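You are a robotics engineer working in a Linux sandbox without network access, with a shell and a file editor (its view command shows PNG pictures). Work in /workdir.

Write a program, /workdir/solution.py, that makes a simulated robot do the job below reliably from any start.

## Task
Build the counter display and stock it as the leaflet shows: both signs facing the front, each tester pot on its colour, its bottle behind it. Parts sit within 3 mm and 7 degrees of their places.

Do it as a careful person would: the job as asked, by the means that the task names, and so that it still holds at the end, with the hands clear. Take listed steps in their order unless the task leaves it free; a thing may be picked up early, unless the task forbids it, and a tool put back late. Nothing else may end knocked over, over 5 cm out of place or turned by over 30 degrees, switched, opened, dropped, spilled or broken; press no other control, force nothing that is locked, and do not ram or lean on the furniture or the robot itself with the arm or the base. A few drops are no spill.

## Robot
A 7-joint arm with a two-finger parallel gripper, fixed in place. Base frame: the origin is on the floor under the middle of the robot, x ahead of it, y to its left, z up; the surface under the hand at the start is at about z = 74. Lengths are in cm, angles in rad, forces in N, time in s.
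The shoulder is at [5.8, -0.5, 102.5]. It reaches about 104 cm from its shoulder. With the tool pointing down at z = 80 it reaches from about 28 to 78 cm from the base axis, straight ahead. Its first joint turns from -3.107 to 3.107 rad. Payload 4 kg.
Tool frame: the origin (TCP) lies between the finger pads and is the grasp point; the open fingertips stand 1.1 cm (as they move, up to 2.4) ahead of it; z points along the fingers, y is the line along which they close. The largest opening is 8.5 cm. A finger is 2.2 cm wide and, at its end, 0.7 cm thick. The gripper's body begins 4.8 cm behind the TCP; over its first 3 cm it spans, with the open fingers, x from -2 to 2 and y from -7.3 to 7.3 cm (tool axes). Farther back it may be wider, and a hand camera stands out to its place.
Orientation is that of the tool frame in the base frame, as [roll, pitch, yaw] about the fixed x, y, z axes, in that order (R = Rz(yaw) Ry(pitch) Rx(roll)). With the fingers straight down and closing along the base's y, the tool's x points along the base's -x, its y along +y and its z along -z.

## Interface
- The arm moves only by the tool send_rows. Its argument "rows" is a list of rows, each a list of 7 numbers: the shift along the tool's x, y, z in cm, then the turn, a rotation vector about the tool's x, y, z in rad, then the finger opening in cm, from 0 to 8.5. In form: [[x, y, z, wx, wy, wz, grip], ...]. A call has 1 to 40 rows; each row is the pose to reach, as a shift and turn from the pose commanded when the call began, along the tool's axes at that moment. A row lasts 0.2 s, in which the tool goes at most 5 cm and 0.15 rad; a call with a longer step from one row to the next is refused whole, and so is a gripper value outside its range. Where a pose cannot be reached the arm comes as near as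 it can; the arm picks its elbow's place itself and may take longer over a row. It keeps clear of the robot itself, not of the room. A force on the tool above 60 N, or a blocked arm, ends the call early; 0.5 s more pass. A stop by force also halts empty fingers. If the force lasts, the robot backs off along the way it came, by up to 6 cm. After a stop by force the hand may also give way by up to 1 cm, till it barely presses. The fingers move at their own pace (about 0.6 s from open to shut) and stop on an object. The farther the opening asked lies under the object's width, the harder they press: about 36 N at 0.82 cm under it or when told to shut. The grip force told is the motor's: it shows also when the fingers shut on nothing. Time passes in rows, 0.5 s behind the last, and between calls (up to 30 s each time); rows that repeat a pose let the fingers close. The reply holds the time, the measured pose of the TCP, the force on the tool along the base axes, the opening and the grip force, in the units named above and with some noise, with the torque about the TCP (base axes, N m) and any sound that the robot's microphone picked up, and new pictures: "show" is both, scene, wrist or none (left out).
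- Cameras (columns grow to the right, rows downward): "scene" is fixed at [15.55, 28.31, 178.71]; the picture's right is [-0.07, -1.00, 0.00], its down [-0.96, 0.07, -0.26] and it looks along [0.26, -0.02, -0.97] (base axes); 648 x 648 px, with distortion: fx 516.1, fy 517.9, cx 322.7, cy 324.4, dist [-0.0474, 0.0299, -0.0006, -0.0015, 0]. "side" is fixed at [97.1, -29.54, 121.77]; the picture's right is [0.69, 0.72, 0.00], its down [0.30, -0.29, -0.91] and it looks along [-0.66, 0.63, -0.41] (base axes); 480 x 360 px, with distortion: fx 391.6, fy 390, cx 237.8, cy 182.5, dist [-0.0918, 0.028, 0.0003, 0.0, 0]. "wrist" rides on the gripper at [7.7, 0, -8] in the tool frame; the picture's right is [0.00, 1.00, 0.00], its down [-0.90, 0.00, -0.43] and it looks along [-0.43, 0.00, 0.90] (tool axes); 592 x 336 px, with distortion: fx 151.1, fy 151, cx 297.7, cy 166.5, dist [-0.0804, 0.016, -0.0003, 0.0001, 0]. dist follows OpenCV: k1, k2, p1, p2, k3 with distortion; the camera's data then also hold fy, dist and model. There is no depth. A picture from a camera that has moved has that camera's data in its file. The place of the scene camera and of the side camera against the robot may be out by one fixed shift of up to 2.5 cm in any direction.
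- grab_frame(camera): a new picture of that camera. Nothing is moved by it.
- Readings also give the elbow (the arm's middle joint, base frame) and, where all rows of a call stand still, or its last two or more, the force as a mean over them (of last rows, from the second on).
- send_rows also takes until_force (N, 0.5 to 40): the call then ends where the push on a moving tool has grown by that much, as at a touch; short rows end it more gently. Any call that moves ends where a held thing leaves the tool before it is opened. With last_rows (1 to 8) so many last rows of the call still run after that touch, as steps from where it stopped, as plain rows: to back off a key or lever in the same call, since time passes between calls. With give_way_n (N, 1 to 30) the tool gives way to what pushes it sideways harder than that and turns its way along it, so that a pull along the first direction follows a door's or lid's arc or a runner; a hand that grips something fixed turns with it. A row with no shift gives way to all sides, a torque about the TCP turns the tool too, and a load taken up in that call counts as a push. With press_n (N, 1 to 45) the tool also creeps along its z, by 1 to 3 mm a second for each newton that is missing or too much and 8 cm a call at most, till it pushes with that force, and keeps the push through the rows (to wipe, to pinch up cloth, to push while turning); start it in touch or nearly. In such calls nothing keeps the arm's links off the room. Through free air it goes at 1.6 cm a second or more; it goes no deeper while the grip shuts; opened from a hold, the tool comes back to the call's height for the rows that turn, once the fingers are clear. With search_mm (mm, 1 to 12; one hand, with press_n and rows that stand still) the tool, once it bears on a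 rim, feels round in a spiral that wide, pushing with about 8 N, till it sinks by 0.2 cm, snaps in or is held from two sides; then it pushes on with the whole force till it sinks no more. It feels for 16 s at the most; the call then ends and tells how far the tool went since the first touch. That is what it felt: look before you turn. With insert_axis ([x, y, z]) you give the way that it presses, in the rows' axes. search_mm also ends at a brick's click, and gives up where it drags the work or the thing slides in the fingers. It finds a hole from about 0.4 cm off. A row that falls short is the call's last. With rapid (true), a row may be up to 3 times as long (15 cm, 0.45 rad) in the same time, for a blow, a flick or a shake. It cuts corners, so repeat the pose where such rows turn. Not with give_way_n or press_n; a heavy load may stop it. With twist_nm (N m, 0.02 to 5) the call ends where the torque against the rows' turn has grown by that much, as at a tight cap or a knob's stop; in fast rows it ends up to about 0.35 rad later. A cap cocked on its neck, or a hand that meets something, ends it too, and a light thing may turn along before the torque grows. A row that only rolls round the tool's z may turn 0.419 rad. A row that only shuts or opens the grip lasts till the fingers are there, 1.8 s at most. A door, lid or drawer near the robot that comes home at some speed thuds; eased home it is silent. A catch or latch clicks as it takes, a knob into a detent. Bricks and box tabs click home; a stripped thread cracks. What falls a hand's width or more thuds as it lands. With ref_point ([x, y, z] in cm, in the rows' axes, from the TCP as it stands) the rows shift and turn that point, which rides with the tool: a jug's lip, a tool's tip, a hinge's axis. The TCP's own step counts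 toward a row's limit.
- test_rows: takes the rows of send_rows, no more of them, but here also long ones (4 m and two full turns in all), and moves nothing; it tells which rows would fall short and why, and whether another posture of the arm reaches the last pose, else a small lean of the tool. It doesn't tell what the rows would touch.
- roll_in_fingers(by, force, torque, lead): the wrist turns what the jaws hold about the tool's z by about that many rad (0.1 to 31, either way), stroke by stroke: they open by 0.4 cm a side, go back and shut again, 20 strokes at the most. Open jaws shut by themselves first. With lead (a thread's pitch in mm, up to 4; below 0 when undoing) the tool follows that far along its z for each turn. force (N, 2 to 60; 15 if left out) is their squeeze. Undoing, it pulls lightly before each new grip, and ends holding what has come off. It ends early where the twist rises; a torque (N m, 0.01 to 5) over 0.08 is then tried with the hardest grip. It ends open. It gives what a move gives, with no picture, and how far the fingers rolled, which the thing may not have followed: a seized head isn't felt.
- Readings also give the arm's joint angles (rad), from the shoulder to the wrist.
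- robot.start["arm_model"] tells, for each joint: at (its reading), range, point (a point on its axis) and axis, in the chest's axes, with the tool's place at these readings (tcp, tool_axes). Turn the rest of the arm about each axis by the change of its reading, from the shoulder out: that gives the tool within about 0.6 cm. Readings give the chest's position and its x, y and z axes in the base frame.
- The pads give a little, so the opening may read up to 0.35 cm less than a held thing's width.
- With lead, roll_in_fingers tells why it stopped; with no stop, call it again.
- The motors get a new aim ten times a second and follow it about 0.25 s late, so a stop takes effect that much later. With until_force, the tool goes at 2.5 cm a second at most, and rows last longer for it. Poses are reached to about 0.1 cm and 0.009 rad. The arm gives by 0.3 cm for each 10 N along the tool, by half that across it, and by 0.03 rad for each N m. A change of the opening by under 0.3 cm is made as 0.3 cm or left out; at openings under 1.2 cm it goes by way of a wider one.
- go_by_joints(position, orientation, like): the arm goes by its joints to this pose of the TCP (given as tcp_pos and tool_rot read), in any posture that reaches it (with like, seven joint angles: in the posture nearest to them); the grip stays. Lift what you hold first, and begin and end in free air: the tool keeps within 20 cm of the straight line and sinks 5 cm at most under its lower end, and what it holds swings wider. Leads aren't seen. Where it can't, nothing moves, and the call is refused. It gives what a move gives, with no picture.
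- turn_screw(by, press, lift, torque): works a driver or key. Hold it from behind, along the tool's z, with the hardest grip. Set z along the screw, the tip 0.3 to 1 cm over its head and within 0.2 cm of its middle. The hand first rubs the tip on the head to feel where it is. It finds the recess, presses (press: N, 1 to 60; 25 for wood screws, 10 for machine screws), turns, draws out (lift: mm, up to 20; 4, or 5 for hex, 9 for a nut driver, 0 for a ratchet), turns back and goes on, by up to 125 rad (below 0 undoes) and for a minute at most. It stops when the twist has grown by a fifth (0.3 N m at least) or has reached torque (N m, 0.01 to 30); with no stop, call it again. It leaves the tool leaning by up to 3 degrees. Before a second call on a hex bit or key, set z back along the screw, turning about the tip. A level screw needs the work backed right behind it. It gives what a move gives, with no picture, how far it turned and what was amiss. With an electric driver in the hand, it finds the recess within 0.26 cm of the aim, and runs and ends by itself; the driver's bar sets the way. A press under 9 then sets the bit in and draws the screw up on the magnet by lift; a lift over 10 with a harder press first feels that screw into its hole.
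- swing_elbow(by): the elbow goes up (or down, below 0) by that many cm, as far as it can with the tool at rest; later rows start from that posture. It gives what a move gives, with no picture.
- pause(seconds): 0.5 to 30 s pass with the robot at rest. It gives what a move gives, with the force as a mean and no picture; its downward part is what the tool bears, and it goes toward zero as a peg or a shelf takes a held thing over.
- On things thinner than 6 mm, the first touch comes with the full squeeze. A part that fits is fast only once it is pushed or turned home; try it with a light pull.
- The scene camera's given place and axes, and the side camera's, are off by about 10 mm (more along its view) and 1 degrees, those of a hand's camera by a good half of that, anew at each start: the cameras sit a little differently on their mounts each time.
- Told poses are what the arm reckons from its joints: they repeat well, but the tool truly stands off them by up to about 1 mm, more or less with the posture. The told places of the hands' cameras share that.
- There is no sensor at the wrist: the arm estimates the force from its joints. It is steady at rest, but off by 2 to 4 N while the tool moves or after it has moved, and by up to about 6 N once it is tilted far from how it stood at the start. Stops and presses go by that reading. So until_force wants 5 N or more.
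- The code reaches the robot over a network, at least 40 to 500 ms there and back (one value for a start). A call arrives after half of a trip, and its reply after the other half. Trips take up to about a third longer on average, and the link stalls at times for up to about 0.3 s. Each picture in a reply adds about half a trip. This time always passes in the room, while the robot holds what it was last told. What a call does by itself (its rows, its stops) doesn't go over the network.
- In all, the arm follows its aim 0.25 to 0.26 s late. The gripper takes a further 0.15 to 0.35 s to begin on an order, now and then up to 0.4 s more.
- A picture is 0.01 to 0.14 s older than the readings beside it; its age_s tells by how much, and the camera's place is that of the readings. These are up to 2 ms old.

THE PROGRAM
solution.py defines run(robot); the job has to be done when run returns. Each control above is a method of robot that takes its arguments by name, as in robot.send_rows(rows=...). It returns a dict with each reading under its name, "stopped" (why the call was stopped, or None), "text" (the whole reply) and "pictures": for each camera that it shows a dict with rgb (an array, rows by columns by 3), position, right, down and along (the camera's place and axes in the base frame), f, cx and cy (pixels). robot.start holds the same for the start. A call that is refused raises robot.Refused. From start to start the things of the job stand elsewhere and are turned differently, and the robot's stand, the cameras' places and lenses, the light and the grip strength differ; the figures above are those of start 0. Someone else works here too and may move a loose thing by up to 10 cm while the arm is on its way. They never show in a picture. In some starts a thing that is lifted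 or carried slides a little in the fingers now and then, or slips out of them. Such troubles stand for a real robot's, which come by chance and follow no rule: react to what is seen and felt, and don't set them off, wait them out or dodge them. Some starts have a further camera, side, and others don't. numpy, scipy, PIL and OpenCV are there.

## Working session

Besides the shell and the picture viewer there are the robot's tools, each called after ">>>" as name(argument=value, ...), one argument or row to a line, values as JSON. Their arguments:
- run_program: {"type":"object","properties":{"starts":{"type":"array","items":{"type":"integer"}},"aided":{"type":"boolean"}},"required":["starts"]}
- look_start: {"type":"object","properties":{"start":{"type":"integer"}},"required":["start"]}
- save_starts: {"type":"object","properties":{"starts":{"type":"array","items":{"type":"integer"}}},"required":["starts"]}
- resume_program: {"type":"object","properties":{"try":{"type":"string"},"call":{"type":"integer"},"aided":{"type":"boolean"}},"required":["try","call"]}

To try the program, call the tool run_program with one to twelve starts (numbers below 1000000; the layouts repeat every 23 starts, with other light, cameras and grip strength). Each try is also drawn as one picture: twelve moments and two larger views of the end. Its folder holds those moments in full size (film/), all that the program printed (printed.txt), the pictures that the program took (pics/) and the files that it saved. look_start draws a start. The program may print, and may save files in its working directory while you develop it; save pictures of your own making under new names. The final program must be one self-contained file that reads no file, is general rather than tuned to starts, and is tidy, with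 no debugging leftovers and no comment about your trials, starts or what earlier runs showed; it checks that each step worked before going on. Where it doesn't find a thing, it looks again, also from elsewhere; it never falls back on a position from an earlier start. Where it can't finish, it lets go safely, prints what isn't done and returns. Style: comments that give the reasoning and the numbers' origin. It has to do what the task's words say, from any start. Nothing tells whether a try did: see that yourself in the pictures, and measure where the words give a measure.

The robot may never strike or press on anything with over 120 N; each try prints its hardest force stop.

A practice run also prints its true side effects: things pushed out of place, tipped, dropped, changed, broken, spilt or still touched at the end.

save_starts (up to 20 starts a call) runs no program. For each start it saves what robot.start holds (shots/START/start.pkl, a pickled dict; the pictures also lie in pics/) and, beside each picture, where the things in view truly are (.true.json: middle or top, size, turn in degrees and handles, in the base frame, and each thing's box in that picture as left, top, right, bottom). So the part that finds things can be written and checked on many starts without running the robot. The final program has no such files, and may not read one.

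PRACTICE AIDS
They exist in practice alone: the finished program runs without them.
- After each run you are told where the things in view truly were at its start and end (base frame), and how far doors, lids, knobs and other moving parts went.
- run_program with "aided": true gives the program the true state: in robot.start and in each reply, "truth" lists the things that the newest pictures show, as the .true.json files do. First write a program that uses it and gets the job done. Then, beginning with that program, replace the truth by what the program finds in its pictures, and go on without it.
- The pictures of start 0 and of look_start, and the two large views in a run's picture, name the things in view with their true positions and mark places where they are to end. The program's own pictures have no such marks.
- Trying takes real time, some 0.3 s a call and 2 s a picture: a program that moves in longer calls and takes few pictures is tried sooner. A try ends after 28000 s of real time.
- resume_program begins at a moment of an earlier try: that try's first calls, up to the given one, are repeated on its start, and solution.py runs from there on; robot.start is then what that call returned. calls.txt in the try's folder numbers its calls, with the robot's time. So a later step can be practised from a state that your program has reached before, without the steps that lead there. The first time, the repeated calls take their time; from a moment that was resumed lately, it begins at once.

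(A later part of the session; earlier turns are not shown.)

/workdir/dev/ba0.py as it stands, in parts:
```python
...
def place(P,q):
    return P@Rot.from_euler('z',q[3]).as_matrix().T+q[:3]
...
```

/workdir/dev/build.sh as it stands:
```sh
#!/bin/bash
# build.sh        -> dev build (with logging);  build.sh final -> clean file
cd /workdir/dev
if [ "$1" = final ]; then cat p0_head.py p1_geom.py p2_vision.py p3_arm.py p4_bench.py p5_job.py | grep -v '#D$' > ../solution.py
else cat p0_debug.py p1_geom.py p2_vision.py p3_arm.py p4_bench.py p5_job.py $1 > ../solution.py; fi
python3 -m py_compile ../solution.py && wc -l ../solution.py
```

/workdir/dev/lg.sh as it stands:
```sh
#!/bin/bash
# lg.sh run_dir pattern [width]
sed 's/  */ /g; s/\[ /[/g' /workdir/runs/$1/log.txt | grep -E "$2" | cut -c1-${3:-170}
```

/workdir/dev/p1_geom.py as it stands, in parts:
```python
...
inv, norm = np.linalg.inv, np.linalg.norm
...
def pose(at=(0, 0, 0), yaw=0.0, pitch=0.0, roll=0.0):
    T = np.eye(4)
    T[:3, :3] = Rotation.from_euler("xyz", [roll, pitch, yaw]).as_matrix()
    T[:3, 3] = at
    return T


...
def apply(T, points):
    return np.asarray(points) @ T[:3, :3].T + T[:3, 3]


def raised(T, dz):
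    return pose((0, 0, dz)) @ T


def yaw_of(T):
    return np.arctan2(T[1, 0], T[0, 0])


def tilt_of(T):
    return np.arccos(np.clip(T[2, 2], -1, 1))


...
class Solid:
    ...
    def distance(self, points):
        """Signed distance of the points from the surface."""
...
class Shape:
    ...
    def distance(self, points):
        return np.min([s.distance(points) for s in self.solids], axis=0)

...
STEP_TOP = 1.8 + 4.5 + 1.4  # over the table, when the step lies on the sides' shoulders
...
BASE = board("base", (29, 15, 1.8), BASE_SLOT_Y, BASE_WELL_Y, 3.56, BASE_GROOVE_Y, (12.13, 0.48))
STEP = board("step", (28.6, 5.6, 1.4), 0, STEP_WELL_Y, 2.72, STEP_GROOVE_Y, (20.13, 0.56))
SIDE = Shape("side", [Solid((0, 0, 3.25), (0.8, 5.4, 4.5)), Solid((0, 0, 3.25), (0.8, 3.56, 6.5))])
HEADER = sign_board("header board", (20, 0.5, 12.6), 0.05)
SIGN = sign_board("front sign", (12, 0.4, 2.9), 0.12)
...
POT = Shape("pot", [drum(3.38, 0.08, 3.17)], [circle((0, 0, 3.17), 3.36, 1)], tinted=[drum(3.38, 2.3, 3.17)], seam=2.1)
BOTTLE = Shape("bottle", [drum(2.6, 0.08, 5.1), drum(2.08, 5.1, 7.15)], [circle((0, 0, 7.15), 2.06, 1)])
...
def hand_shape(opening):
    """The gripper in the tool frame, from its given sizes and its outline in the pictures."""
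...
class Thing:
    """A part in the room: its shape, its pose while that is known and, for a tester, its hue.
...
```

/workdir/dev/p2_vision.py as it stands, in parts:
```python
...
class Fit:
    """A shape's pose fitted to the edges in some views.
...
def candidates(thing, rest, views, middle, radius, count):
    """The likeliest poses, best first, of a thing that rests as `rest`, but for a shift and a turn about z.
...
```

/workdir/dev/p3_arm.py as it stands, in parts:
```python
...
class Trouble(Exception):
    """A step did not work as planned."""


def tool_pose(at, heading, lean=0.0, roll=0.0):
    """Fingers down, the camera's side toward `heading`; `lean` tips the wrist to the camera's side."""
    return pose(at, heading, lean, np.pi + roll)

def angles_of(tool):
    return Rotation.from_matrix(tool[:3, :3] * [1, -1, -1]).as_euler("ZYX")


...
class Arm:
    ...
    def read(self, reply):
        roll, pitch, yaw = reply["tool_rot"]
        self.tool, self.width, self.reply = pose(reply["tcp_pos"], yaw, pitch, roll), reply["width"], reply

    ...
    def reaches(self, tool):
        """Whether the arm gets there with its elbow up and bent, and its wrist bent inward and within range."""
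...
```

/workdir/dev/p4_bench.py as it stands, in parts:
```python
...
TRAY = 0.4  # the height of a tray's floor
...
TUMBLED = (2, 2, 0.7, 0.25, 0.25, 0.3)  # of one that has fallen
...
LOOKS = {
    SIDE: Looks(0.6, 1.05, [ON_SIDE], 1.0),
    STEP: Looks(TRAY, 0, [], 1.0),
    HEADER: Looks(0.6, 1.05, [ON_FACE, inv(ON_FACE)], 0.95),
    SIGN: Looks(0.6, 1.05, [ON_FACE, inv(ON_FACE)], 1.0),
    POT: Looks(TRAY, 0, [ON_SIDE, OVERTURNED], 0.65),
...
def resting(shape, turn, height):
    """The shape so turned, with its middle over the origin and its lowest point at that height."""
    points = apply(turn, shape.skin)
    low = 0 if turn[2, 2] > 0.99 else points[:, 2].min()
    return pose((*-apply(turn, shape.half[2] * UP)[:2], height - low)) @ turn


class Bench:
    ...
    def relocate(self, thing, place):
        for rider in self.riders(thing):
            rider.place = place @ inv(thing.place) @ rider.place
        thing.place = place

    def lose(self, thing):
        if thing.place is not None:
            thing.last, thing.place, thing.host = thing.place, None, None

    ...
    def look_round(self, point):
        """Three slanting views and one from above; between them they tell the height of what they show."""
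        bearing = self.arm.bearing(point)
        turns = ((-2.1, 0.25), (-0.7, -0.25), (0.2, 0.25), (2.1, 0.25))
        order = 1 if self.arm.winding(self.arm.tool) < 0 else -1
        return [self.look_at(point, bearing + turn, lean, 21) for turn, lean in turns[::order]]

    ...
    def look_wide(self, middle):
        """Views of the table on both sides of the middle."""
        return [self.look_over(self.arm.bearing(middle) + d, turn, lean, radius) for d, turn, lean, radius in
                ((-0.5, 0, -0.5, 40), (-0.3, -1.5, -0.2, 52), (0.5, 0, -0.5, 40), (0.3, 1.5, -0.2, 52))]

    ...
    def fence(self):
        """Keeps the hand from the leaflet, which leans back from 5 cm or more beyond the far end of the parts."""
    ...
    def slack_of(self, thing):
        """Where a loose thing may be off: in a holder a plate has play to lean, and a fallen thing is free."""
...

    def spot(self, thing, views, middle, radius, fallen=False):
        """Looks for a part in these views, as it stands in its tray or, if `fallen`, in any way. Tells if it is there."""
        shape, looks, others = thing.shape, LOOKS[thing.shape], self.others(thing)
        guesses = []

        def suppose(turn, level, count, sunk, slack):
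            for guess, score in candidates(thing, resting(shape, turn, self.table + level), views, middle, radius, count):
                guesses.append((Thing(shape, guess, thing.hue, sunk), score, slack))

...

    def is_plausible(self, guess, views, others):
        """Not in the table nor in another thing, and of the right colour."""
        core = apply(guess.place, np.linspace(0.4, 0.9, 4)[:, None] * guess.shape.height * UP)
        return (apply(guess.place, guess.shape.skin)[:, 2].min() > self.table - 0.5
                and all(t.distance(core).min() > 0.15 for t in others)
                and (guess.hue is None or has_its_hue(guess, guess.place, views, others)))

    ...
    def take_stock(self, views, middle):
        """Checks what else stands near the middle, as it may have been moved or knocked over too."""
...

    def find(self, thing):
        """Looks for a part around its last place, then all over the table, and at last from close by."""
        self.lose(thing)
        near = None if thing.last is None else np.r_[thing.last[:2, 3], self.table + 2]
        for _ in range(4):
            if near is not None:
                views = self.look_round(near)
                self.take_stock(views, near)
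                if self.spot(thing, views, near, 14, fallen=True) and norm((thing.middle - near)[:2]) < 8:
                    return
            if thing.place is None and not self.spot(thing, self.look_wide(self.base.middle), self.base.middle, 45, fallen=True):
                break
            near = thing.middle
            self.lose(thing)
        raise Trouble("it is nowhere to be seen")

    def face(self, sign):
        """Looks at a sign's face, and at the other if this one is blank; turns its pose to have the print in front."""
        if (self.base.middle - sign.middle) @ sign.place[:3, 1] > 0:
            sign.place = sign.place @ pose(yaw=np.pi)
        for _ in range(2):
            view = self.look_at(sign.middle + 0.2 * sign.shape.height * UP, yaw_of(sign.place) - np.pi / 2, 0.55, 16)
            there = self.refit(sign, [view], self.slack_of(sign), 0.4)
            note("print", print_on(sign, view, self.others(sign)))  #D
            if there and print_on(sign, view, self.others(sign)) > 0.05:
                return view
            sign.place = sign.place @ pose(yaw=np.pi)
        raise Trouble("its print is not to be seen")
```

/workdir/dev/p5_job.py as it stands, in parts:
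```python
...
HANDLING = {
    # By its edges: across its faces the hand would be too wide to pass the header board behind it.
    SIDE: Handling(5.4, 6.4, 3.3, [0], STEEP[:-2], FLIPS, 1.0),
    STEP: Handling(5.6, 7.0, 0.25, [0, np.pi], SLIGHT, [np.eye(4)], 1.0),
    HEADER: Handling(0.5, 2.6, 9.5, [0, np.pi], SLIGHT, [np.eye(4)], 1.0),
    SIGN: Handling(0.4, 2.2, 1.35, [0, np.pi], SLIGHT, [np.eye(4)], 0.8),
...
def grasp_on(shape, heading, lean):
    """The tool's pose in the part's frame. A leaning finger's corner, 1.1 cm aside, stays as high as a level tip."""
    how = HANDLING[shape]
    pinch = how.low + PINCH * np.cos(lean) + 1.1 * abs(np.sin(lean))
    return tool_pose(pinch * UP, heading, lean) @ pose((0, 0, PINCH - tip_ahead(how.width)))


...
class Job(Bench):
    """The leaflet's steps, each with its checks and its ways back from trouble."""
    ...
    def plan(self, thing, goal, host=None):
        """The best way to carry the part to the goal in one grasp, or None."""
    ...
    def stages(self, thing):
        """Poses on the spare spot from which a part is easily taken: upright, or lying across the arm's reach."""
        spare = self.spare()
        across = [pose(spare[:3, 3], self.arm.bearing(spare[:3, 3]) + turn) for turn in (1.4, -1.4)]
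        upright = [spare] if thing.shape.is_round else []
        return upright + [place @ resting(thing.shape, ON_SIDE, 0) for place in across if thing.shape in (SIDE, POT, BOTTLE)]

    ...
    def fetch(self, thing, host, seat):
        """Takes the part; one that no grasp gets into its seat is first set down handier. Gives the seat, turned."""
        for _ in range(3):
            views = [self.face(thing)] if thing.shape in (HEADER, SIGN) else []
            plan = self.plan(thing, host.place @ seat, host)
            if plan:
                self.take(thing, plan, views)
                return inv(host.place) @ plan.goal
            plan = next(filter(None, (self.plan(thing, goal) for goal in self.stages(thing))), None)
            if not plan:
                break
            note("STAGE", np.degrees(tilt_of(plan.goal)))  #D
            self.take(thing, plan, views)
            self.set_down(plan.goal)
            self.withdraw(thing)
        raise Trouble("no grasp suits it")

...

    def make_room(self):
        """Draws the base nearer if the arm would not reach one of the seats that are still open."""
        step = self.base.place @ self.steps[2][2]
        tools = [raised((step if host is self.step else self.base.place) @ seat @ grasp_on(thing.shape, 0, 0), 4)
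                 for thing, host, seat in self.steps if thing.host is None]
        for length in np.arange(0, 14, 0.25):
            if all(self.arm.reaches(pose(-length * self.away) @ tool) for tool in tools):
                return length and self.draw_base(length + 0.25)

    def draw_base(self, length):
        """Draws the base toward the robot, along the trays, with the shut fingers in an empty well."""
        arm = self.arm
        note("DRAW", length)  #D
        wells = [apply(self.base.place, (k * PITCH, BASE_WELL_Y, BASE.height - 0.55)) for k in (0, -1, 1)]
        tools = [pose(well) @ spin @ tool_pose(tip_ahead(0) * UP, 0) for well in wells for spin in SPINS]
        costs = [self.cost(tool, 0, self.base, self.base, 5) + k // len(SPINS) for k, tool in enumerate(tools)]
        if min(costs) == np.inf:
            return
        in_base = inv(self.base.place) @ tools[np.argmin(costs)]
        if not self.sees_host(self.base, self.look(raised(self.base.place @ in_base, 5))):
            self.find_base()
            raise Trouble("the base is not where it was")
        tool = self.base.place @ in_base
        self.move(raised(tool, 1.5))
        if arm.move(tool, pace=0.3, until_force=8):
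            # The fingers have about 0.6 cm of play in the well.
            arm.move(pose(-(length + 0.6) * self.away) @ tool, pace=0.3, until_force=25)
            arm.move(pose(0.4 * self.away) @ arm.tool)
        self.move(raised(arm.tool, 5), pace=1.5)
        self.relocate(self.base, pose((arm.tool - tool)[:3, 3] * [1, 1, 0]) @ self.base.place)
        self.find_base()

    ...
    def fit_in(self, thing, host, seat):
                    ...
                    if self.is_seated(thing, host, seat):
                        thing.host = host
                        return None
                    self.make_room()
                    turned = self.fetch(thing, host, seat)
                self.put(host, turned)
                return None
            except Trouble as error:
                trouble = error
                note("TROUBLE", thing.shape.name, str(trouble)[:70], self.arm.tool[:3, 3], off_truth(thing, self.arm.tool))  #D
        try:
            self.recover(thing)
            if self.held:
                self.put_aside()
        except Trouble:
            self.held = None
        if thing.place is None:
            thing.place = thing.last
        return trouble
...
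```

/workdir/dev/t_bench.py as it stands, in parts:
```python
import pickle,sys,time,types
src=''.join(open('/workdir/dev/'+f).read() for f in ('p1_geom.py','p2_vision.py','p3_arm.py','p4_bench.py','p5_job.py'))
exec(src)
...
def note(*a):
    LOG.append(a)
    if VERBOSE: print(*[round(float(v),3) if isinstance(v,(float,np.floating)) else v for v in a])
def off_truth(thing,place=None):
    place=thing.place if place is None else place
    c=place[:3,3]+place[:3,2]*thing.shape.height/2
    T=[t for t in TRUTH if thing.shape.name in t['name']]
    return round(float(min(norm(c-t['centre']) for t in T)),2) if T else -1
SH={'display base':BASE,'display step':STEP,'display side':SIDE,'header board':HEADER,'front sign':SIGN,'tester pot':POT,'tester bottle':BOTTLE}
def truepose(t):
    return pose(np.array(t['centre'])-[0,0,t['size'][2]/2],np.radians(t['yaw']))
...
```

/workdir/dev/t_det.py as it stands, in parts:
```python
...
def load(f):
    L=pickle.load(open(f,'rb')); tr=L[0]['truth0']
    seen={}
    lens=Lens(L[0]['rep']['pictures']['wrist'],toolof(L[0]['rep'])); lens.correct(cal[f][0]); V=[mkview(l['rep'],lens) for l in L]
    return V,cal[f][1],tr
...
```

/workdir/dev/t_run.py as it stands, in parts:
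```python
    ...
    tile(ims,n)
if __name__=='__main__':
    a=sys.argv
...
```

```bash
cd /workdir/dev; cat > t_plan.py <<'EOF'
from t_bench import *
import json,glob,warnings
def layout(n):
    T={}
    for s in (n,n+23):
        for f in sorted(glob.glob(f'/workdir/shots/{s}/pics/*.true.json')):
            d=json.load(open(f))
            for t in [v for v in d.values() if isinstance(v,list)][0]:
                if t['name'] in SH: T.setdefault((t['name'],*np.round(np.array(t['centre'])[:2]/.5)),t)
        break
    return list(T.values())
def setup(n):
    st=pickle.load(open(f'/workdir/shots/{n}/start.pkl','rb')); job=Job(types.SimpleNamespace(start=st)); T=layout(n)
    for shape in (BASE,STEP,HEADER,SIGN,SIDE,POT,BOTTLE):
        ts=[t for t in T if SH[t['name']] is shape]; th=[p for p in [job.base]+job.parts if p.shape is shape]
        if len(ts)!=len(th): print('layout',n,shape.name,len(ts))
        for t,p in zip(ts,th): p.place=truepose(t); p.sunk=LOOKS[shape].sunk if shape is not BASE else 0
    job.fence(); return job
def sim(job,shift=None):
    out=[]; job.draw_base=lambda L:(job.relocate(job.base,pose(-L*job.away)@job.base.place),out.append('DRAW%.1f'%L))
    if shift is not None: job.base.place=pose(shift)@job.base.place
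    for thing,host,seat in job.steps:
        if thing.place is None: continue
        job.make_room()
        p=job.plan(thing,host.place@seat,host)
        if not p:
            q=next(filter(None,(job.plan(thing,g) for g in job.stages(thing))),None)
            out.append(thing.shape.name[:3]+(':STAGE' if q else ':NONE')); thing.place=host.place@seat
        else:
            out.append('%s%.1f/%.1f'%(thing.shape.name[0],p.cost,angles_of(p.grasp)[1])); thing.place=p.goal
        thing.host=host; thing.home=thing.home if thing.home is not None else (p.start if p else None); thing.sunk=HANDLING[thing.shape].depth
    return ' '.join(out).replace('/0.0','').replace('/-0.0','')
if __name__=='__main__':
    for n in map(int,sys.argv[1:]):
        t0=time.time(); job=setup(n); print(n,sim(job),'%.0fs'%(time.time()-t0),flush=True)
EOF
(python3 t_plan.py $(seq 0 11) > /tmp/o1 2>&1 & python3 t_plan.py $(seq 12 22) > /tmp/o2 2>&1; wait); cat /tmp/o1 /tmp/o2
```

```text
0 s1.8/-0.2 s0.4 s1.0 h0.7/0.2 b1.1/0.2 b1.4/0.2 b1.7/0.4 b1.4/0.2 b1.3/0.2 p1.1/0.4 p1.3/0.4 p1.3/0.4 p1.4/0.4 p1.6/0.4 f2.9 26s
1 s1.6/-0.2 s0.4 s0.9 h0.7/0.2 b1.1/0.2 b1.4/0.2 b1.7/0.4 b1.4/0.2 b1.3/0.2 p1.1/0.4 p1.3/0.4 p1.3/0.4 p1.4/0.4 p1.6/0.4 f3.1/0.4 26s
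2 s1.3/0.2 s0.4 s0.5 h0.5 b1.7/-0.2 b2.1/-0.4 b2.1/-0.4 b1.9/0.2 b1.4/0.2 p1.3/0.4 p1.3/0.4 p1.3/0.4 p1.4/0.4 p1.6/0.4 f2.6 25s
3 DRAW4.2 s1.3/0.2 s0.4 s0.6 h0.5 b1.7/0.4 b2.1/-0.4 b2.5/-0.6 b2.0/0.2 b1.5/0.2 p1.3/0.4 p1.3/0.4 p1.3/0.4 p1.4/0.4 p1.6/0.4 f2.6 25s
4 s1.3/0.2 s0.4 s0.5 h0.5 b1.1/0.2 b1.4/0.2 b1.5/0.2 b1.4/0.2 b1.3/0.2 p1.1/0.2 p1.5/0.4 p1.3/0.4 p1.4/0.4 p1.6/0.4 f2.6 33s
5 s1.3/0.2 s0.4 s0.6 h0.5 b1.1/0.2 b1.4/0.2 b1.7/0.4 b1.4/0.2 b1.3/0.2 p1.2/0.2 p1.4/0.4 p1.3/0.4 p1.4/0.4 p1.6/0.4 f2.6 23s
6 DRAW1.8 s1.6/-0.2 s0.4 s1.1 h0.8/0.2 b1.3/0.4 b1.4/0.2 b1.8/0.5 b1.4/0.2 b1.3/0.2 p1.1/0.4 p1.4/0.6 p1.3/0.4 p1.4/0.4 p1.6/0.4 f3.1/0.2 26s
7 s1.1/0.2 s0.4 s0.6/0.2 h0.5 b1.1/0.2 b1.4/0.2 b1.5/0.2 b1.4/0.2 b1.3/0.2 p1.1/0.4 p1.3/0.4 p1.3/0.4 p1.4/0.4 p1.6/0.4 f2.6 32s
8 s1.5/0.2 s0.4 s0.5 h0.6/0.2 b1.1/0.2 b1.7/0.2 b2.0/0.2 b1.9/0.2 b1.7/-0.2 p1.3/0.4 p1.9/0.6 p1.5/0.4 p1.5/0.2 p1.6/0.4 f2.7/-0.2 32s
9 s1.3/0.2 s0.9/-0.2 s0.5 h0.5 b1.1/0.2 b1.4/0.2 b1.5/0.2 b1.4/0.2 b1.3/0.2 p1.1/0.4 p1.3/0.4 p1.3/0.4 p1.4/0.4 p1.6/0.2 f2.6 34s
10 s1.3/0.2 s1.0/-0.2 s0.5 h0.5 b1.1/0.2 b1.4/0.2 b1.7/0.4 b1.4/0.2 b1.3/0.2 p1.1/0.2 p1.3/0.4 p1.3/0.4 p1.4/0.4 p1.6/0.4 f2.6 28s
11 s1.7/-0.2 s0.4 s0.9 h0.7/0.2 b1.1/0.2 b1.4/0.2 b1.5/0.2 b1.4/0.2 b1.3/0.2 p1.1/0.4 p1.3/0.4 p1.3/0.4 p1.4/0.4 p1.6/0.4 f2.9/0.2 32s
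12 s1.3/0.2 s0.4 s0.6 h0.5 b1.5/0.2 b2.2/-0.4 b2.1/-0.4 b1.9/0.2 b1.4/0.2 p1.3/0.4 p1.3/0.4 p1.3/0.4 p1.4/0.4 p1.6/0.4 f2.6 26s
13 s1.7/-0.2 s0.4 s0.9/0.2 h0.6/0.2 b1.1/0.2 b1.4/0.2 b1.5/0.2 b1.4/0.2 b1.3/0.2 p1.1/0.4 p1.4/0.4 p1.3/0.4 p1.4/0.4 p1.6/0.4 f2.9/0.2 29s
14 s1.3/0.2 s0.4 s0.6 h0.5 b1.5/0.4 b1.4/0.2 b2.2/0.4 b1.4/0.2 b1.3/0.2 p1.2/0.2 p1.4/0.4 p1.3/0.4 p1.4/0.4 p1.6/0.4 f2.7/-0.2 22s
15 s1.7/-0.2 s0.4 s1.0 h0.7/0.2 b1.1/0.2 b1.4/0.2 b1.5/0.2 b1.4/0.2 b1.3/0.2 p1.1/0.4 p1.4/0.4 p1.5/0.4 p1.5/0.2 p1.8/0.4 f2.9 36s
16 DRAW1.8 s1.2/0.2 s0.7 s0.5 h0.5 b1.3/0.4 b1.4/0.2 b1.9/0.7 b1.4/0.2 b1.3/0.2 p1.1/0.4 p1.4/0.4 p1.3/0.4 p1.4/0.4 p1.6/0.2 f2.7/-0.2 24s
17 s1.5/0.2 s0.4 s1.0 h0.7/0.2 b1.1/0.2 b1.4/0.2 b1.7/0.4 b1.4/0.2 b1.3/0.2 p1.1/0.4 p1.3/0.4 p1.3/0.4 p1.4/0.4 p1.6/0.4 f2.9 28s
18 s1.3/0.2 s1.1/-0.2 s0.5 h0.5 b1.3/0.4 b1.4/0.2 b1.8/0.6 b1.4/0.2 b1.3/0.2 p1.1/0.4 p1.3/0.4 p1.3/0.4 p1.4/0.4 p1.6/0.2 f2.6 27s
19 s1.3/0.2 s1.2/-0.2 s0.5 h0.5 b1.2/0.2 b1.4/0.2 b1.8/0.5 b1.4/0.2 b1.3/0.2 p1.1/0.4 p1.3/0.4 p1.3/0.4 p1.4/0.4 p1.6/0.2 f2.6 29s
20 s1.3/0.2 s0.8 s0.5 h1.0/-0.2 b1.1/0.2 b1.4/0.2 b1.7/0.4 b1.4/0.2 b1.3/0.2 p1.1/0.4 p1.3/0.4 p1.3/0.4 p1.4/0.4 p1.6/0.2 f2.7/-0.2 28s
21 s1.3/0.2 s0.4 s0.5 h0.5 b1.3/0.2 b2.1/0.2 b2.2/-0.4 b2.1/0.2 b1.5/0.2 p1.3/0.4 p1.3/0.4 p1.3/0.4 p1.4/0.4 p1.6/0.4 f2.6 32s
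22 s1.3/0.2 s0.9/-0.2 s0.6 h0.5 b1.1/0.2 b1.4/0.2 b1.7/0.4 b1.4/0.2 b1.3/0.2 p1.1/0.4 p1.3/0.4 p1.3/0.4 p1.5/0.2 p1.6/0.2 f2.6 28s
```

```bash
cd /workdir/dev; python3 - <<'EOF'
s=open('p3_arm.py').read()
s=s.replace('''    return Rotation.from_matrix(tool[:3, :3] * [1, -1, -1]).as_euler("ZYX")
''','''    """The tool's heading, lean and roll."""
    return np.array([yaw_of(tool), -np.arcsin(np.clip(tool[2, 0], -1, 1)), np.arctan2(-tool[2, 1], -tool[2, 2])])
''')
s=s.replace('''    """A step did not work as planned."""
''','''    """A step did not work as planned."""


class Stuck(Trouble):
    """A trouble that more of the same is unlikely to cure."""
''')
open('p3_arm.py','w').write(s)

s=open('p4_bench.py').read()
i=s.index('    def spot(self, thing'); j=s.index('    def is_plausible')
s=s[:i]+'''    def guesses(self, thing, views, middle, radius, fallen):
        """Where these views show such a part, as it stands in its tray or, if `fallen`, in any way. Likeliest first."""
        shape, looks, others = thing.shape, LOOKS[thing.shape], self.others(thing)
        # Many white things look like a side's narrow top, so it needs more candidates.
        rests = [(np.eye(4), looks.floor, 20 if shape is SIDE else 8, False)]
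        if fallen:
            levels = [TRAY / 2, BASE.height] + [STEP_TOP] * (self.step.host is not None)
            rests += [(turn, level, 3, True) for turn, level in itertools.product([np.eye(4), *looks.rests], levels)]
        found = []
        for turn, level, count, free in rests:
            for place, score in candidates(thing, resting(shape, turn, self.table + level), views, middle, radius, count):
                guess = Thing(shape, place, thing.hue, 0 if free else looks.sunk)
                if free:
                    fit = Fit(guess, place, views, TUMBLED, (8, 5, 3, 2, 1.5), others, pose(guess.middle, yaw_of(place)))
                else:
                    fit = Fit(guess, place, views, self.slack_of(guess), others=others)
                guess.place, merit = fit.place, fit.support + score - 0.06 * free  # freer guesses all fit a little better
                guess.log = (round(float(merit), 2), round(float(fit.support), 2), round(float(np.degrees(tilt_of(fit.place)))), fit.expected)  #D
                if merit > looks.proof and self.is_plausible(guess, views, others):
                    found.append((merit, guess))
        found = [guess for _, guess in sorted(found, key=lambda pair: -pair[0])]
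        note("spot", shape.name, [g.log for g in found[:3]], off_truth(thing, found[0].place) if found else "NONE")  #D
        return [g for k, g in enumerate(found) if all(norm(g.middle - better.middle) > 4 for better in found[:k])]

    def spot(self, thing, views, middle, radius, fallen=False):
        """Takes the likeliest guess for the part's pose. Tells whether there is one."""
        for guess in self.guesses(thing, views, middle, radius, fallen)[:1]:
            thing.place, thing.sunk = guess.place, guess.sunk
        return thing.place is not None

'''+s[j:]
i=s.index('    def find(self, thing'); j=s.index('    def face(')
s=s[:i]+'''    def find_near(self, thing, point):
        """Looks for a part from close by. One that shows at the edge of these views gets views of its own."""
        for _ in range(2):
            point = np.r_[point[:2], self.table + 2]
            views = self.look_round(point)
            self.take_stock(views, point)
            if not self.spot(thing, views, point, 14, fallen=True):
                break
            if norm((thing.middle - point)[:2]) < 8:
                return True
            point, thing.place = thing.middle, None
        return False

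    def find(self, thing):
        """Looks for a part around its last place, then at what is most like it on the whole table."""
        self.lose(thing)
        if thing.last is None or not self.find_near(thing, thing.last[:3, 3]):
            guesses = self.guesses(thing, self.look_wide(self.base.middle), self.base.middle, 45, True)
            if not any(self.find_near(thing, guess.middle) for guess in guesses[:3]):
                raise Stuck("it is nowhere to be seen")

'''+s[j:]
open('p4_bench.py','w').write(s)

s=open('p5_job.py').read()
s=s.replace('raise Trouble("no grasp suits it")','raise Stuck("no grasp suits it")')
s=s.replace('''                trouble = error
                note("TROUBLE", thing.shape.name, str(trouble)[:70], self.arm.tool[:3, 3], off_truth(thing, self.arm.tool))  #D
''','''                note("TROUBLE", thing.shape.name, str(error)[:70], self.arm.tool[:3, 3], off_truth(thing, self.arm.tool))  #D
                trouble, before = error, trouble
                if isinstance(trouble, Stuck) and isinstance(before, Stuck):
                    break
''')
old=s[s.index('        step = self.base.place @ self.steps[2][2]\n        tools = [raised((step'):s.index('    def draw_base')]
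s=s.replace(old,'''        step = self.base.place @ self.steps[2][2]
        ways = [[raised((step if host is self.step else self.base.place) @ seat @ grasp_on(thing.shape, 0, lean), 4)
                 for lean in (0, -0.2, 0.2)] for thing, host, seat in self.steps if thing.host is None]
        for length in np.arange(0, 14, 0.25):
            if all(any(self.arm.reaches(pose(-length * self.away) @ tool) for tool in tools) for tools in ways):
                if length:
                    self.draw_base(length + 0.25)
                return

''')
open('p5_job.py','w').write(s)
EOF
cat > t_plan2.py <<'EOF'
from t_plan import *
for n in map(int,sys.argv[2:]):
    rng=np.random.default_rng(n+int(sys.argv[1])*100); job=setup(n)
    for _ in range(200):
        a=rng.uniform(0,7); sh=np.array([np.cos(a),np.sin(a),0])*rng.uniform(4,10)
        P=apply(pose(sh)@job.base.place,BASE.skin)
        if min(t.distance(P).min() for t in job.parts)>2.5 and job.walls[0].distance(P).min()>-1: break
    else: continue
    print(n,sh[:2].round(),'away %.0f'%(sh@job.away),sim(job,sh),flush=True)
EOF
(python3 t_plan.py 3 6 16 > /tmp/o1 2>&1; python3 t_plan2.py 0 $(seq 0 9) >> /tmp/o1 2>&1) & python3 t_plan2.py 0 $(seq 10 22) > /tmp/o2 2>&1; wait; cat /tmp/o1 /tmp/o2
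```

```text
3 DRAW4.0 s1.3/0.2 s0.4 s0.6 h0.5 b1.7/0.4 b2.1/-0.4 b2.5/-0.6 b2.0/0.2 b1.5/0.2 p1.3/0.4 p1.3/0.4 p1.3/0.4 p1.4/0.4 p1.6/0.4 f2.6 24s
6 s1.6/-0.2 s0.4 s1.1 h0.8/0.2 b1.5/0.4 b1.4/0.2 b1.8/0.6 b1.4/0.2 b1.3/0.2 p1.2/0.4 p1.4/0.6 p1.3/0.4 p1.4/0.4 p1.6/0.4 f3.1/0.2 25s
16 s1.2/0.2 s0.9/-0.2 s0.5 h0.5 b1.3/0.4 b1.4/0.2 b1.9/0.7 b1.4/0.2 b1.3/0.2 p1.1/0.4 p1.4/0.4 p1.3/0.4 p1.4/0.4 p1.6/0.2 f2.7/-0.2 24s
0 [-1. -5.] away -5 s1.5/0.2 s0.4 s1.0 h0.7/0.2 b1.1/0.2 b1.4/0.2 b1.7/0.4 b1.4/0.2 b1.3/0.2 p1.1/0.4 p1.3/0.4 p1.3/0.4 p1.5/0.2 p1.7/0.2 f2.9
1 [-9. -4.] away -9 s1.4/0.2 s0.4 s0.9 h0.7/0.2 b1.1/0.2 b1.4/0.2 b1.7/0.4 b1.4/0.2 b1.3/0.2 p1.1/0.4 p1.3/0.4 p1.3/0.4 p1.4/0.4 p1.6/0.4 f3.1/0.4
2 [ 4. -3.] away 1 s1.3/0.2 s0.4 s0.5 h0.5 b1.7/-0.2 b2.1/0.2 b2.1/-0.4 b1.8/0.2 b1.4/0.2 p1.2/0.4 p1.3/0.4 p1.3/0.4 p1.4/0.4 p1.6/0.4 f2.6
3 [4. 3.] away 5 DRAW9.2 s1.3/0.2 s0.4 s0.6 h0.9/0.2 b1.7/0.4 b2.1/-0.4 b2.5/-0.6 b2.0/0.2 b1.4/0.2 p1.3/0.4 p1.3/0.4 p1.3/0.4 p1.4/0.4 p1.6/0.4 f2.6
4 [7. 2.] away 6 s1.3/0.2 s0.4 s0.5 h0.5 b1.1/0.2 b1.4/0.2 b1.5/0.2 b1.4/0.2 b1.3/0.2 p1.9/-0.2 p2.4/-0.6 p1.8/-0.2 p1.8/-0.2 p2.1/-0.2 fro:NONE
5 [ 7. -5.] away 1 s1.3/0.2 s0.4 s0.6 h0.5 b1.1/0.2 b1.4/0.2 b2.7/0.4 b1.4/0.2 b1.3/0.2 p1.2/0.2 p1.4/0.2 p1.3/0.4 p1.5/0.4 p1.6/0.4 f2.6
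6 [-5. -4.] away -6 s1.6/-0.2 s0.4 s1.1 h0.8/0.2 b1.3/0.4 b1.4/0.2 b1.8/0.6 b1.4/0.2 b1.3/0.2 p1.1/0.4 p1.4/0.6 p1.3/0.4 p1.4/0.4 p1.6/0.4 f3.1/0.2
7 [-3.  5.] away 1 s1.1/0.2 s0.4 s0.7/0.2 h0.5 b1.1/0.2 b1.4/0.2 b1.5/0.2 b1.4/0.2 b1.3/0.2 p1.1/0.4 p1.3/0.4 p1.3/0.4 p1.4/0.4 p1.6/0.4 f2.6
8 [1. 5.] away 4 sid:NONE s0.4 s0.6 hea:NONE b1.1/0.2 b1.7/0.2 b1.9/0.2 b1.9/0.2 b1.7/-0.2 p1.3/0.4 p1.9/0.6 p1.5/0.4 p1.5/0.2 p1.7/0.4 f2.7/-0.2
9 [-4. -8.] away -8 s1.3/0.2 s0.7 s0.5 h0.5 b1.1/0.2 b1.4/0.2 b1.5/0.2 b1.4/0.2 b1.3/0.2 p1.1/0.4 p1.3/0.4 p1.3/0.4 p1.4/0.4 p1.6/0.4 f2.6
10 [5. 2.] away 5 s1.3/0.2 s1.8/0.4 s0.5 h0.5 b1.1/0.2 b1.4/0.2 b1.7/0.4 b1.4/0.2 b1.3/0.2 p1.1/0.2 p1.3/0.4 p1.3/0.4 p1.5/0.2 p1.8/0.4 f2.6
11 [4. 5.] away 7 s2.8/-0.6 s0.4 s0.9 h0.7/0.2 b1.4/0.2 b1.4/0.2 b1.5/0.2 b1.4/0.2 b1.3/0.2 p1.2/0.4 p1.3/0.4 p1.3/0.4 p1.4/0.4 p1.6/0.4 f2.9/0.2
12 [1. 5.] away 5 s1.3/0.2 s0.4 s0.6 h0.5 b1.5/0.2 b2.2/-0.4 b2.1/-0.4 b2.0/0.2 b1.4/0.2 p1.3/0.4 p1.3/0.4 p1.3/0.4 p1.4/0.4 p1.6/0.4 f2.6
13 [ 9. -2.] away 5 s2.2/-0.6 s0.4 s0.9/0.2 h0.6/0.2 b1.1/0.2 b1.4/0.2 b1.5/0.2 b1.4/0.2 b1.3/0.2 p1.2/0.4 p1.4/0.4 p1.3/0.4 p1.4/0.4 p1.6/0.4 f2.9/0.2
14 [-2. -7.] away -6 s1.3/0.2 s0.4 s0.6 h0.5 b1.3/0.4 b1.4/0.2 b2.0/0.6 b1.4/0.2 b1.3/0.2 p1.2/0.4 p1.4/0.4 p1.3/0.4 p1.4/0.4 p1.6/0.4 f2.7/-0.2
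15 [ 1. -9.] away -6 s1.4/0.2 s0.4 s0.8 h0.7/0.2 b1.1/0.2 b1.4/0.2 b1.5/0.2 b1.4/0.2 b1.3/0.2 p1.2/0.4 p1.5/0.4 p1.5/0.4 p1.5/0.4 p1.8/0.4 f2.9
16 [-4. -5.] away -7 s1.2/0.2 s0.7 s0.5 h0.5 b1.3/0.4 b1.4/0.2 b1.9/0.7 b1.4/0.2 b1.3/0.2 p1.1/0.4 p1.4/0.4 p1.3/0.4 p1.4/0.4 p1.6/0.4 f2.7/-0.2
17 [ 5. -2.] away 2 s1.7/-0.2 s0.4 s1.0 h0.7/0.2 b1.1/0.2 b1.4/0.2 b1.7/0.4 b1.4/0.2 b1.3/0.2 p1.2/0.2 p1.3/0.4 p1.3/0.4 p1.4/0.4 p1.6/0.4 f2.9
18 [-8.  3.] away -4 s1.3/0.2 s0.8 s0.5 h0.5 b1.3/0.4 b1.4/0.2 b1.8/0.6 b1.4/0.2 b1.3/0.2 p1.1/0.4 p1.3/0.4 p1.3/0.4 p1.4/0.4 p1.6/0.4 f2.6
19 [-1.  4.] away 2 s1.3/0.2 s1.3/-0.4 s0.5 h0.5 b1.2/0.2 b1.4/0.2 b1.8/0.6 b1.4/0.2 b1.3/0.2 p1.1/0.4 p1.3/0.4 p1.3/0.4 p1.5/0.2 p1.7/0.4 f2.6
20 [5. 5.] away 7 s1.3/0.2 s1.3/0.4 s0.5 h1.0/-0.2 b1.1/0.2 b1.4/0.2 b1.7/0.4 b1.4/0.2 b1.6/0.6 p1.1/0.4 p1.3/0.4 p1.3/0.4 p1.5/0.2 p1.9/0.4 f2.7/-0.2
21 [ 1. -4.] away -2 s1.3/0.2 s0.4 s0.5 h0.5 b1.4/0.2 b2.2/0.2 b2.2/-0.4 b2.0/0.2 b1.4/0.2 p1.3/0.4 p1.3/0.4 p1.3/0.4 p1.4/0.4 p1.6/0.4 f2.6
22 [-4.  3.] away -1 s1.3/0.2 s0.8 s0.6 h0.5 b1.1/0.2 b1.4/0.2 b1.7/0.4 b1.4/0.2 b1.3/0.2 p1.1/0.4 p1.3/0.4 p1.3/0.4 p1.4/0.4 p1.6/0.2 f2.6
```

```bash
cd /workdir/dev; python3 - <<'EOF'
s=open('p5_job.py').read()
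old=s[s.index('    def make_room'):s.index('    def draw_base')]
s=s.replace(old,'''    def make_room(self):
        """Draws the base nearer if a seat that is still open is out of reach or too near the leaflet."""
        def suits(tool, opening):
            hand = apply(tool, hand_shape(opening).skin)
            return self.arm.reaches(raised(tool, 4)) and self.walls[0].distance(hand).min() > 0.3

        def open_to_hand(thing, place):
            how = HANDLING[thing.shape]
            return any(suits(place @ pose(yaw=turn) @ grasp_on(thing.shape, 0, lean), how.opening)
                       for lean in (0, -0.2, 0.2) for turn in (0, np.pi))

        step = self.base.place @ self.steps[2][2]
        for length in np.arange(0, 14, 0.25):
            if all(open_to_hand(thing, pose(-length * self.away) @ (step if host is self.step else self.base.place) @ seat)
                   for thing, host, seat in self.steps if thing.host is None):
                if length:
                    self.draw_base(length + 0.25)
                return

''')
open('p5_job.py','w').write(s)
EOF
(python3 t_plan.py 3 6 16 > /tmp/o1 2>&1) & python3 t_plan2.py 0 4 8 11 > /tmp/o2 2>&1; wait; cat /tmp/o1 /tmp/o2; ./build.sh
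```

```text
3 DRAW4.0 s1.3/0.2 s0.4 s0.6 h0.5 b1.7/0.4 b2.1/-0.4 b2.5/-0.6 b2.0/0.2 b1.5/0.2 p1.3/0.4 p1.3/0.4 p1.3/0.4 p1.4/0.4 p1.6/0.4 f2.6 24s
6 s1.6/-0.2 s0.4 s1.1 h0.8/0.2 b1.5/0.4 b1.4/0.2 b1.8/0.6 b1.4/0.2 b1.3/0.2 p1.2/0.4 p1.4/0.6 p1.3/0.4 p1.4/0.4 p1.6/0.4 f3.1/0.2 25s
16 s1.2/0.2 s0.9/-0.2 s0.5 h0.5 b1.3/0.4 b1.4/0.2 b1.9/0.7 b1.4/0.2 b1.3/0.2 p1.1/0.4 p1.4/0.4 p1.3/0.4 p1.4/0.4 p1.6/0.2 f2.7/-0.2 25s
4 [7. 2.] away 6 DRAW1.8 s1.3/0.2 s0.4 s0.5 h0.5 b1.1/0.2 b1.4/0.2 b1.5/0.2 b1.4/0.2 b1.3/0.2 p1.5/0.2 p1.8/0.2 p1.5/0.2 p1.8/-0.2 p2.1/-0.4 f2.6
8 [1. 5.] away 4 DRAW1.8 s1.7/0.2 s0.4 s0.5 h0.6/0.2 b1.1/0.2 b1.7/0.2 b1.9/0.2 b1.9/0.2 b1.7/-0.2 p1.3/0.4 p1.9/0.6 p1.5/0.4 p1.5/0.2 p1.7/0.4 f2.7/-0.2
11 [4. 5.] away 7 DRAW1.2 s2.2/-0.6 s0.4 s0.9 h0.7/0.2 b1.1/0.2 b1.4/0.2 b1.5/0.2 b1.4/0.2 b1.3/0.2 p1.1/0.4 p1.3/0.4 p1.3/0.4 p1.4/0.4 p1.6/0.4 f2.9/0.2
1485 ../solution.py
```

>>> run_program(
  starts=[3,8,0,4],
  aided=true,
)

```text
start 3: the program ran to its end; ended at 821 s after 239 calls; force stops 0; side effects: none; picture: runs/011_start3/film.png
truly, at the start (base frame, cm): display base middle [60.1, 35.7, 74.9], turned -52.0 degrees; display side middle [30.4, 53.7, 77.8], turned -45.0 degrees; display side middle [25.1, 48.4, 77.8], turned -45.0 degrees; display step middle [39.2, 50.6, 75.1], turned 45.0 degrees; header board middle [29.5, 60.3, 80.9], turned 45.0 degrees; front sign middle [38.5, 61.9, 76.0], turned 45.0 degrees; tester pot middle [68.0, 11.2, 76.0], turned -44.0 degrees; tester bottle middle [82.4, 14.6, 78.0], turned -44.0 degrees; tester pot middle [80.9, 24.6, 76.0], turned -44.0 degrees; tester bottle middle [69.4, 1.2, 78.0], turned -44.0 degrees; tester pot middle [63.7, 6.8, 76.0], turned -44.0 degrees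; tester bottle middle [86.7, 19.0, 78.0], turned -44.0 degrees; tester pot middle [72.3, 15.7, 76.0], turned -44.0 degrees; tester bottle middle [73.7, 5.7, 78.0], turned -44.0 degrees; tester pot middle [76.6, 20.1, 76.0], turned -44.0 degrees; tester bottle middle [78.0, 10.1, 78.0], turned -44.0 degrees
truly, at the end (base frame, cm): display base middle [54.5, 28.0, 74.9], turned -47.0 degrees; display side middle [48.9, 40.2, 78.0], turned -47.0 degrees; display side middle [66.4, 21.5, 78.0], turned -47.0 degrees; display step middle [57.7, 30.9, 81.0], turned -47.0 degrees; header board middle [59.0, 32.1, 87.0], turned -47.0 degrees; front sign middle [49.9, 23.6, 76.4], turned -47.0 degrees; tester pot middle [46.0, 33.2, 76.6], turned -28.0 degrees; tester bottle middle [50.5, 37.3, 84.5], turned -35.0 degrees; tester pot middle [49.3, 29.6, 76.6], turned -15.0 degrees; tester bottle middle [53.7, 33.8, 84.5], turned -16.0 degrees; tester pot middle [52.6, 26.2, 76.6], turned -162.0 degrees; tester bottle middle [57.0, 30.3, 84.5], turned 11.0 degrees; tester pot middle [55.8, 22.6, 76.6], turned -31.0 degrees; tester bottle middle [60.2, 26.8, 84.5], turned -59.0 degrees; tester pot middle [59.2, 19.2, 76.6], turned -42.0 degrees; tester bottle middle [63.5, 23.3, 84.5], turned -46.0 degrees

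start 8: the program ran to its end; ended at 847 s after 211 calls; force stops 0; side effects: none; picture: runs/011_start8/film.png
truly, at the start (base frame, cm): display base middle [44.0, 40.6, 74.9], turned -62.0 degrees; display side middle [15.9, 61.0, 77.8], turned -49.0 degrees; display side middle [10.3, 56.1, 77.8], turned -49.0 degrees; display step middle [24.5, 57.3, 75.1], turned 41.0 degrees; header board middle [15.4, 67.6, 80.9], turned 41.0 degrees; front sign middle [24.5, 68.6, 76.0], turned 41.0 degrees; tester pot middle [55.2, 18.3, 76.0], turned -45.0 degrees; tester bottle middle [69.6, 21.5, 78.0], turned -45.0 degrees; tester pot middle [70.8, 31.2, 76.0], turned -125.0 degrees; tester bottle middle [56.6, 8.2, 78.0], turned -45.0 degrees; tester pot middle [50.9, 13.8, 76.0], turned -45.0 degrees; tester bottle middle [74.0, 25.9, 78.0], turned -45.0 degrees; tester pot middle [59.6, 22.7, 76.0], turned -45.0 degrees; tester bottle middle [60.9, 12.6, 78.0], turned -45.0 degrees; tester pot middle [63.9, 27.1, 76.0], turned -45.0 degrees; tester bottle middle [65.3, 17.0, 78.0], turned -45.0 degrees
truly, at the end (base frame, cm): display base middle [44.0, 40.6, 74.9], turned -62.0 degrees; display side middle [41.8, 53.9, 78.0], turned -62.0 degrees; display side middle [53.9, 31.4, 78.0], turned -62.0 degrees; display step middle [47.9, 42.7, 81.0], turned -62.0 degrees; header board middle [49.4, 43.6, 87.0], turned -62.0 degrees; front sign middle [38.5, 37.6, 76.4], turned -62.0 degrees; tester pot middle [37.2, 47.8, 76.6], turned 107.0 degrees; tester bottle middle [42.5, 50.8, 84.5], turned -107.0 degrees; tester pot middle [39.4, 43.5, 76.6], turned 101.0 degrees; tester bottle middle [44.8, 46.5, 84.5], turned 118.0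 degrees; tester pot middle [41.8, 39.4, 76.6], turned 109.0 degrees; tester bottle middle [47.0, 42.2, 84.5], turned -107.0 degrees; tester pot middle [44.0, 35.1, 76.6], turned 133.0 degrees; tester bottle middle [49.3, 38.0, 84.5], turned -103.0 degrees; tester pot middle [46.3, 30.9, 76.6], turned -57.0 degrees; tester bottle middle [51.6, 33.7, 84.5], turned -47.0 degrees

start 0: the program ran to its end; ended at 758 s after 210 calls; force stops 0; side effects: none; picture: runs/011_start0/film.png
truly, at the start (base frame, cm): display base middle [46.8, 34.7, 74.9], turned -133.0 degrees; display side middle [19.8, 57.3, 77.8], turned -45.0 degrees; display side middle [14.5, 52.0, 77.8], turned -45.0 degrees; display step middle [28.6, 54.1, 75.1], turned 45.0 degrees; header board middle [18.9, 63.8, 80.9], turned 45.0 degrees; front sign middle [27.9, 65.4, 76.0], turned 45.0 degrees; tester pot middle [58.5, 16.3, 76.0], turned -48.0 degrees; tester bottle middle [73.1, 18.6, 78.0], turned -48.0 degrees; tester pot middle [72.4, 28.7, 76.0], turned -48.0 degrees; tester bottle middle [59.2, 6.2, 78.0], turned -48.0 degrees; tester pot middle [53.8, 10.9, 76.0], turned 131.0 degrees; tester bottle middle [77.8, 24.9, 78.0], turned 129.0 degrees; tester pot middle [63.1, 20.5, 76.0], turned -48.0 degrees; tester bottle middle [63.8, 10.4, 78.0], turned -48.0 degrees; tester pot middle [67.7, 24.6, 76.0], turned -48.0 degrees; tester bottle middle [68.4, 14.5, 78.0], turned -48.0 degrees
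truly, at the end (base frame, cm): display base middle [46.7, 34.2, 74.9], turned -133.0 degrees; display side middle [58.6, 40.7, 78.0], turned -133.0 degrees; display side middle [41.1, 22.0, 78.0], turned -133.0 degrees; display step middle [49.8, 31.4, 81.0], turned -133.0 degrees; header board middle [50.9, 30.4, 87.0], turned -133.0 degrees; front sign middle [42.1, 38.6, 76.4], turned -133.0 degrees; tester pot middle [51.4, 43.1, 76.6], turned 59.0 degrees; tester bottle middle [55.8, 39.0, 84.5], turned -166.0 degrees; tester pot middle [48.1, 39.4, 76.6], turned -121.0 degrees; tester bottle middle [52.4, 35.5, 84.5], turned 74.0 degrees; tester pot middle [44.9, 36.0, 76.6], turned -57.0 degrees; tester bottle middle [49.2, 32.1, 84.5], turned 26.0 degrees; tester pot middle [41.5, 32.5, 76.6], turned 63.0 degrees; tester bottle middle [45.8, 28.5, 84.5], turned 30.0 degrees; tester pot middle [38.3, 29.1, 76.6], turned -119.0 degrees; tester bottle middle [42.6, 25.1, 84.5], turned 121.0 degrees

start 4: the program ran to its end; ended at 800 s after 227 calls; force stops 0; side effects: none; picture: runs/011_start4/film.png
truly, at the start (base frame, cm): display base middle [39.0, 36.9, 74.9], turned 131.0 degrees; display side middle [11.1, 55.9, 77.8], turned -46.0 degrees; display side middle [5.7, 50.7, 77.8], turned -46.0 degrees; display step middle [19.9, 52.6, 75.1], turned 44.0 degrees; header board middle [10.3, 62.5, 80.9], turned 44.0 degrees; front sign middle [19.4, 63.9, 76.0], turned 44.0 degrees; tester pot middle [51.7, 15.4, 76.0], turned -44.0 degrees; tester bottle middle [66.0, 18.8, 78.0], turned -44.0 degrees; tester pot middle [64.6, 28.8, 76.0], turned -44.0 degrees; tester bottle middle [53.2, 5.3, 78.0], turned -44.0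 degrees; tester pot middle [47.2, 9.2, 76.0], turned 0.0 degrees; tester bottle middle [70.3, 23.3, 78.0], turned -44.0 degrees; tester pot middle [56.0, 19.8, 76.0], turned -44.0 degrees; tester bottle middle [57.5, 9.8, 78.0], turned -44.0 degrees; tester pot middle [60.3, 24.3, 76.0], turned -44.0 degrees; tester bottle middle [61.8, 14.3, 78.0], turned -44.0 degrees
truly, at the end (base frame, cm): display base middle [38.9, 36.8, 74.9], turned 132.0 degrees; display side middle [44.2, 24.4, 78.0], turned 132.0 degrees; display side middle [27.1, 43.5, 78.0], turned 132.0 degrees; display step middle [35.6, 34.0, 81.0], turned 132.0 degrees; header board middle [34.3, 32.7, 87.0], turned 132.0 degrees; front sign middle [43.7, 41.0, 76.4], turned 132.0 degrees; tester pot middle [47.3, 31.4, 76.6], turned -30.0 degrees; tester bottle middle [42.8, 27.4, 84.5], turned -33.0 degrees; tester pot middle [44.1, 35.0, 76.6], turned 147.0 degrees; tester bottle middle [39.5, 30.9, 84.5], turned 102.0 degrees; tester pot middle [40.8, 38.5, 76.6], turned 165.0 degrees; tester bottle middle [36.3, 34.6, 84.5], turned 103.0 degrees; tester pot middle [37.7, 42.2, 76.6], turned 14.0 degrees; tester bottle middle [33.2, 38.1, 84.5], turned -43.0 degrees; tester pot middle [34.5, 45.7, 76.6], turned 150.0 degrees; tester bottle middle [29.9, 41.8, 84.5], turned 62.0 degrees
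```

```bash
cd /workdir/dev; for s in 3 8 0 4; do echo "--- $s"; cat ../runs/011_start$s/printed.txt | head; ./lg.sh 011_start$s "TROUBLE|SEARCHED|SETTLE|HOST|DRAW|RIGHT|STAGE|base\?|agree" 170; ./lg.sh 011_start$s "DOWN" | awk '{printf "%s ",$2}'; echo; done
```

```text
--- 3
agree [0.924 0.964 0.99 0.982 0.984 0.977]
DRAW 4.0
base? 0.988 313 truth-off [0.04 -0.09 -0.04] tilt 0
TROUBLE step stopped in row 6: the held thing left the tool; the commanded pose is [43.35 46.19 84.42] truth-off [1.05 -1.21 8.02] tilt 5
SEARCHED 1.075 [0.099 0.039]
TROUBLE bottle it did not go in [50.03 37. 89.95] truth-off [0.67 0.58 2.17] tilt 0
SEARCHED 1.081 [0.098 0.043]
TROUBLE bottle it did not go in [50.04 36.92 89.95] truth-off [0.65 0.59 2.16] tilt 0
SETTLE
TROUBLE bottle stopped in row 6: the held thing left the tool; the commanded pose is [85.94 19.09 84.71] truth-off [1.06 -0.46 3.67] tilt 0
HOST MOVED
base? 0.932 149 truth-off [-0.05 -0.03 -0.03] tilt 0
base? 0.826 199 truth-off [0.02 -0.03 -0.01] tilt 0
RIGHT
0.075 0.004 0.063 0.011 1.126 1.126 -0.001 -0.028 -0.044 -0.067 -0.079 -0.115 -0.014 -0.022 -0.012 0.012 -0.097 
--- 8
agree [0.855 0.943 0.94 0.959 0.967 0.972]
SEARCHED -0.024 [-0.219 -0.139]
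TROUBLE pot it is not between the fingers [70.57 30.59 78.42] truth-off [6.99 4.02 0.96] tilt 0
base? 0.816 200 truth-off [0.02 -0.06 -0.05] tilt 0
0.061 0.08 0.046 0.0 0.0 -0.034 -0.046 -0.1 0.726 0.0 0.058 0.084 0.014 0.023 -0.131 
--- 0
agree [0.918 0.97 0.976 0.989 0.99 0.986]
SEARCHED 0.086 [0.454 0.105]
SEARCHED 0.347 [-0.014 0.537]
base? 0.862 194 truth-off [-0.01 0.02 -0.07] tilt 0
RIGHT
-0.043 -0.016 0.03 -0.033 0.761 0.006 0.007 -0.046 -0.04 0.086 0.366 0.025 0.021 0.01 -0.095 
--- 4
agree [0.952 0.904 0.936 0.973 0.977 0.963]
SEARCHED 0.53 [0.245 0.044]
TROUBLE side it did not go in [27.63 43.43 80.7 ] truth-off [-0.08 0.15 -0.64] tilt 5
SEARCHED 0.458 [0.181 -0.013]
TROUBLE side it did not go in [27.45 43.55 80.66] truth-off [-0.07 0.09 -0.68] tilt 2
SETTLE
SEARCHED -0.181 [0.26 -0.245]
SEARCHED 1.261 [-0.134 -0.124]
TROUBLE header board it did not go in [34.39 32.83 93.82] truth-off [0.15 -0.08 0.53] tilt 0
SEARCHED 1.071 [0.076 -0.106]
TROUBLE header board it did not go in [34.2 32.9 93.73] truth-off [0.03 -0.04 0.43] tilt 0
SETTLE
base? 0.834 233 truth-off [-0. 0.09 -0.05] tilt 0
0.022 1.527 1.498 0.839 0.03 1.341 1.161 -0.082 0.003 0.003 -0.019 -0.006 -0.059 0.042 -0.005 0.0 -0.033 0.023 0.007 
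```

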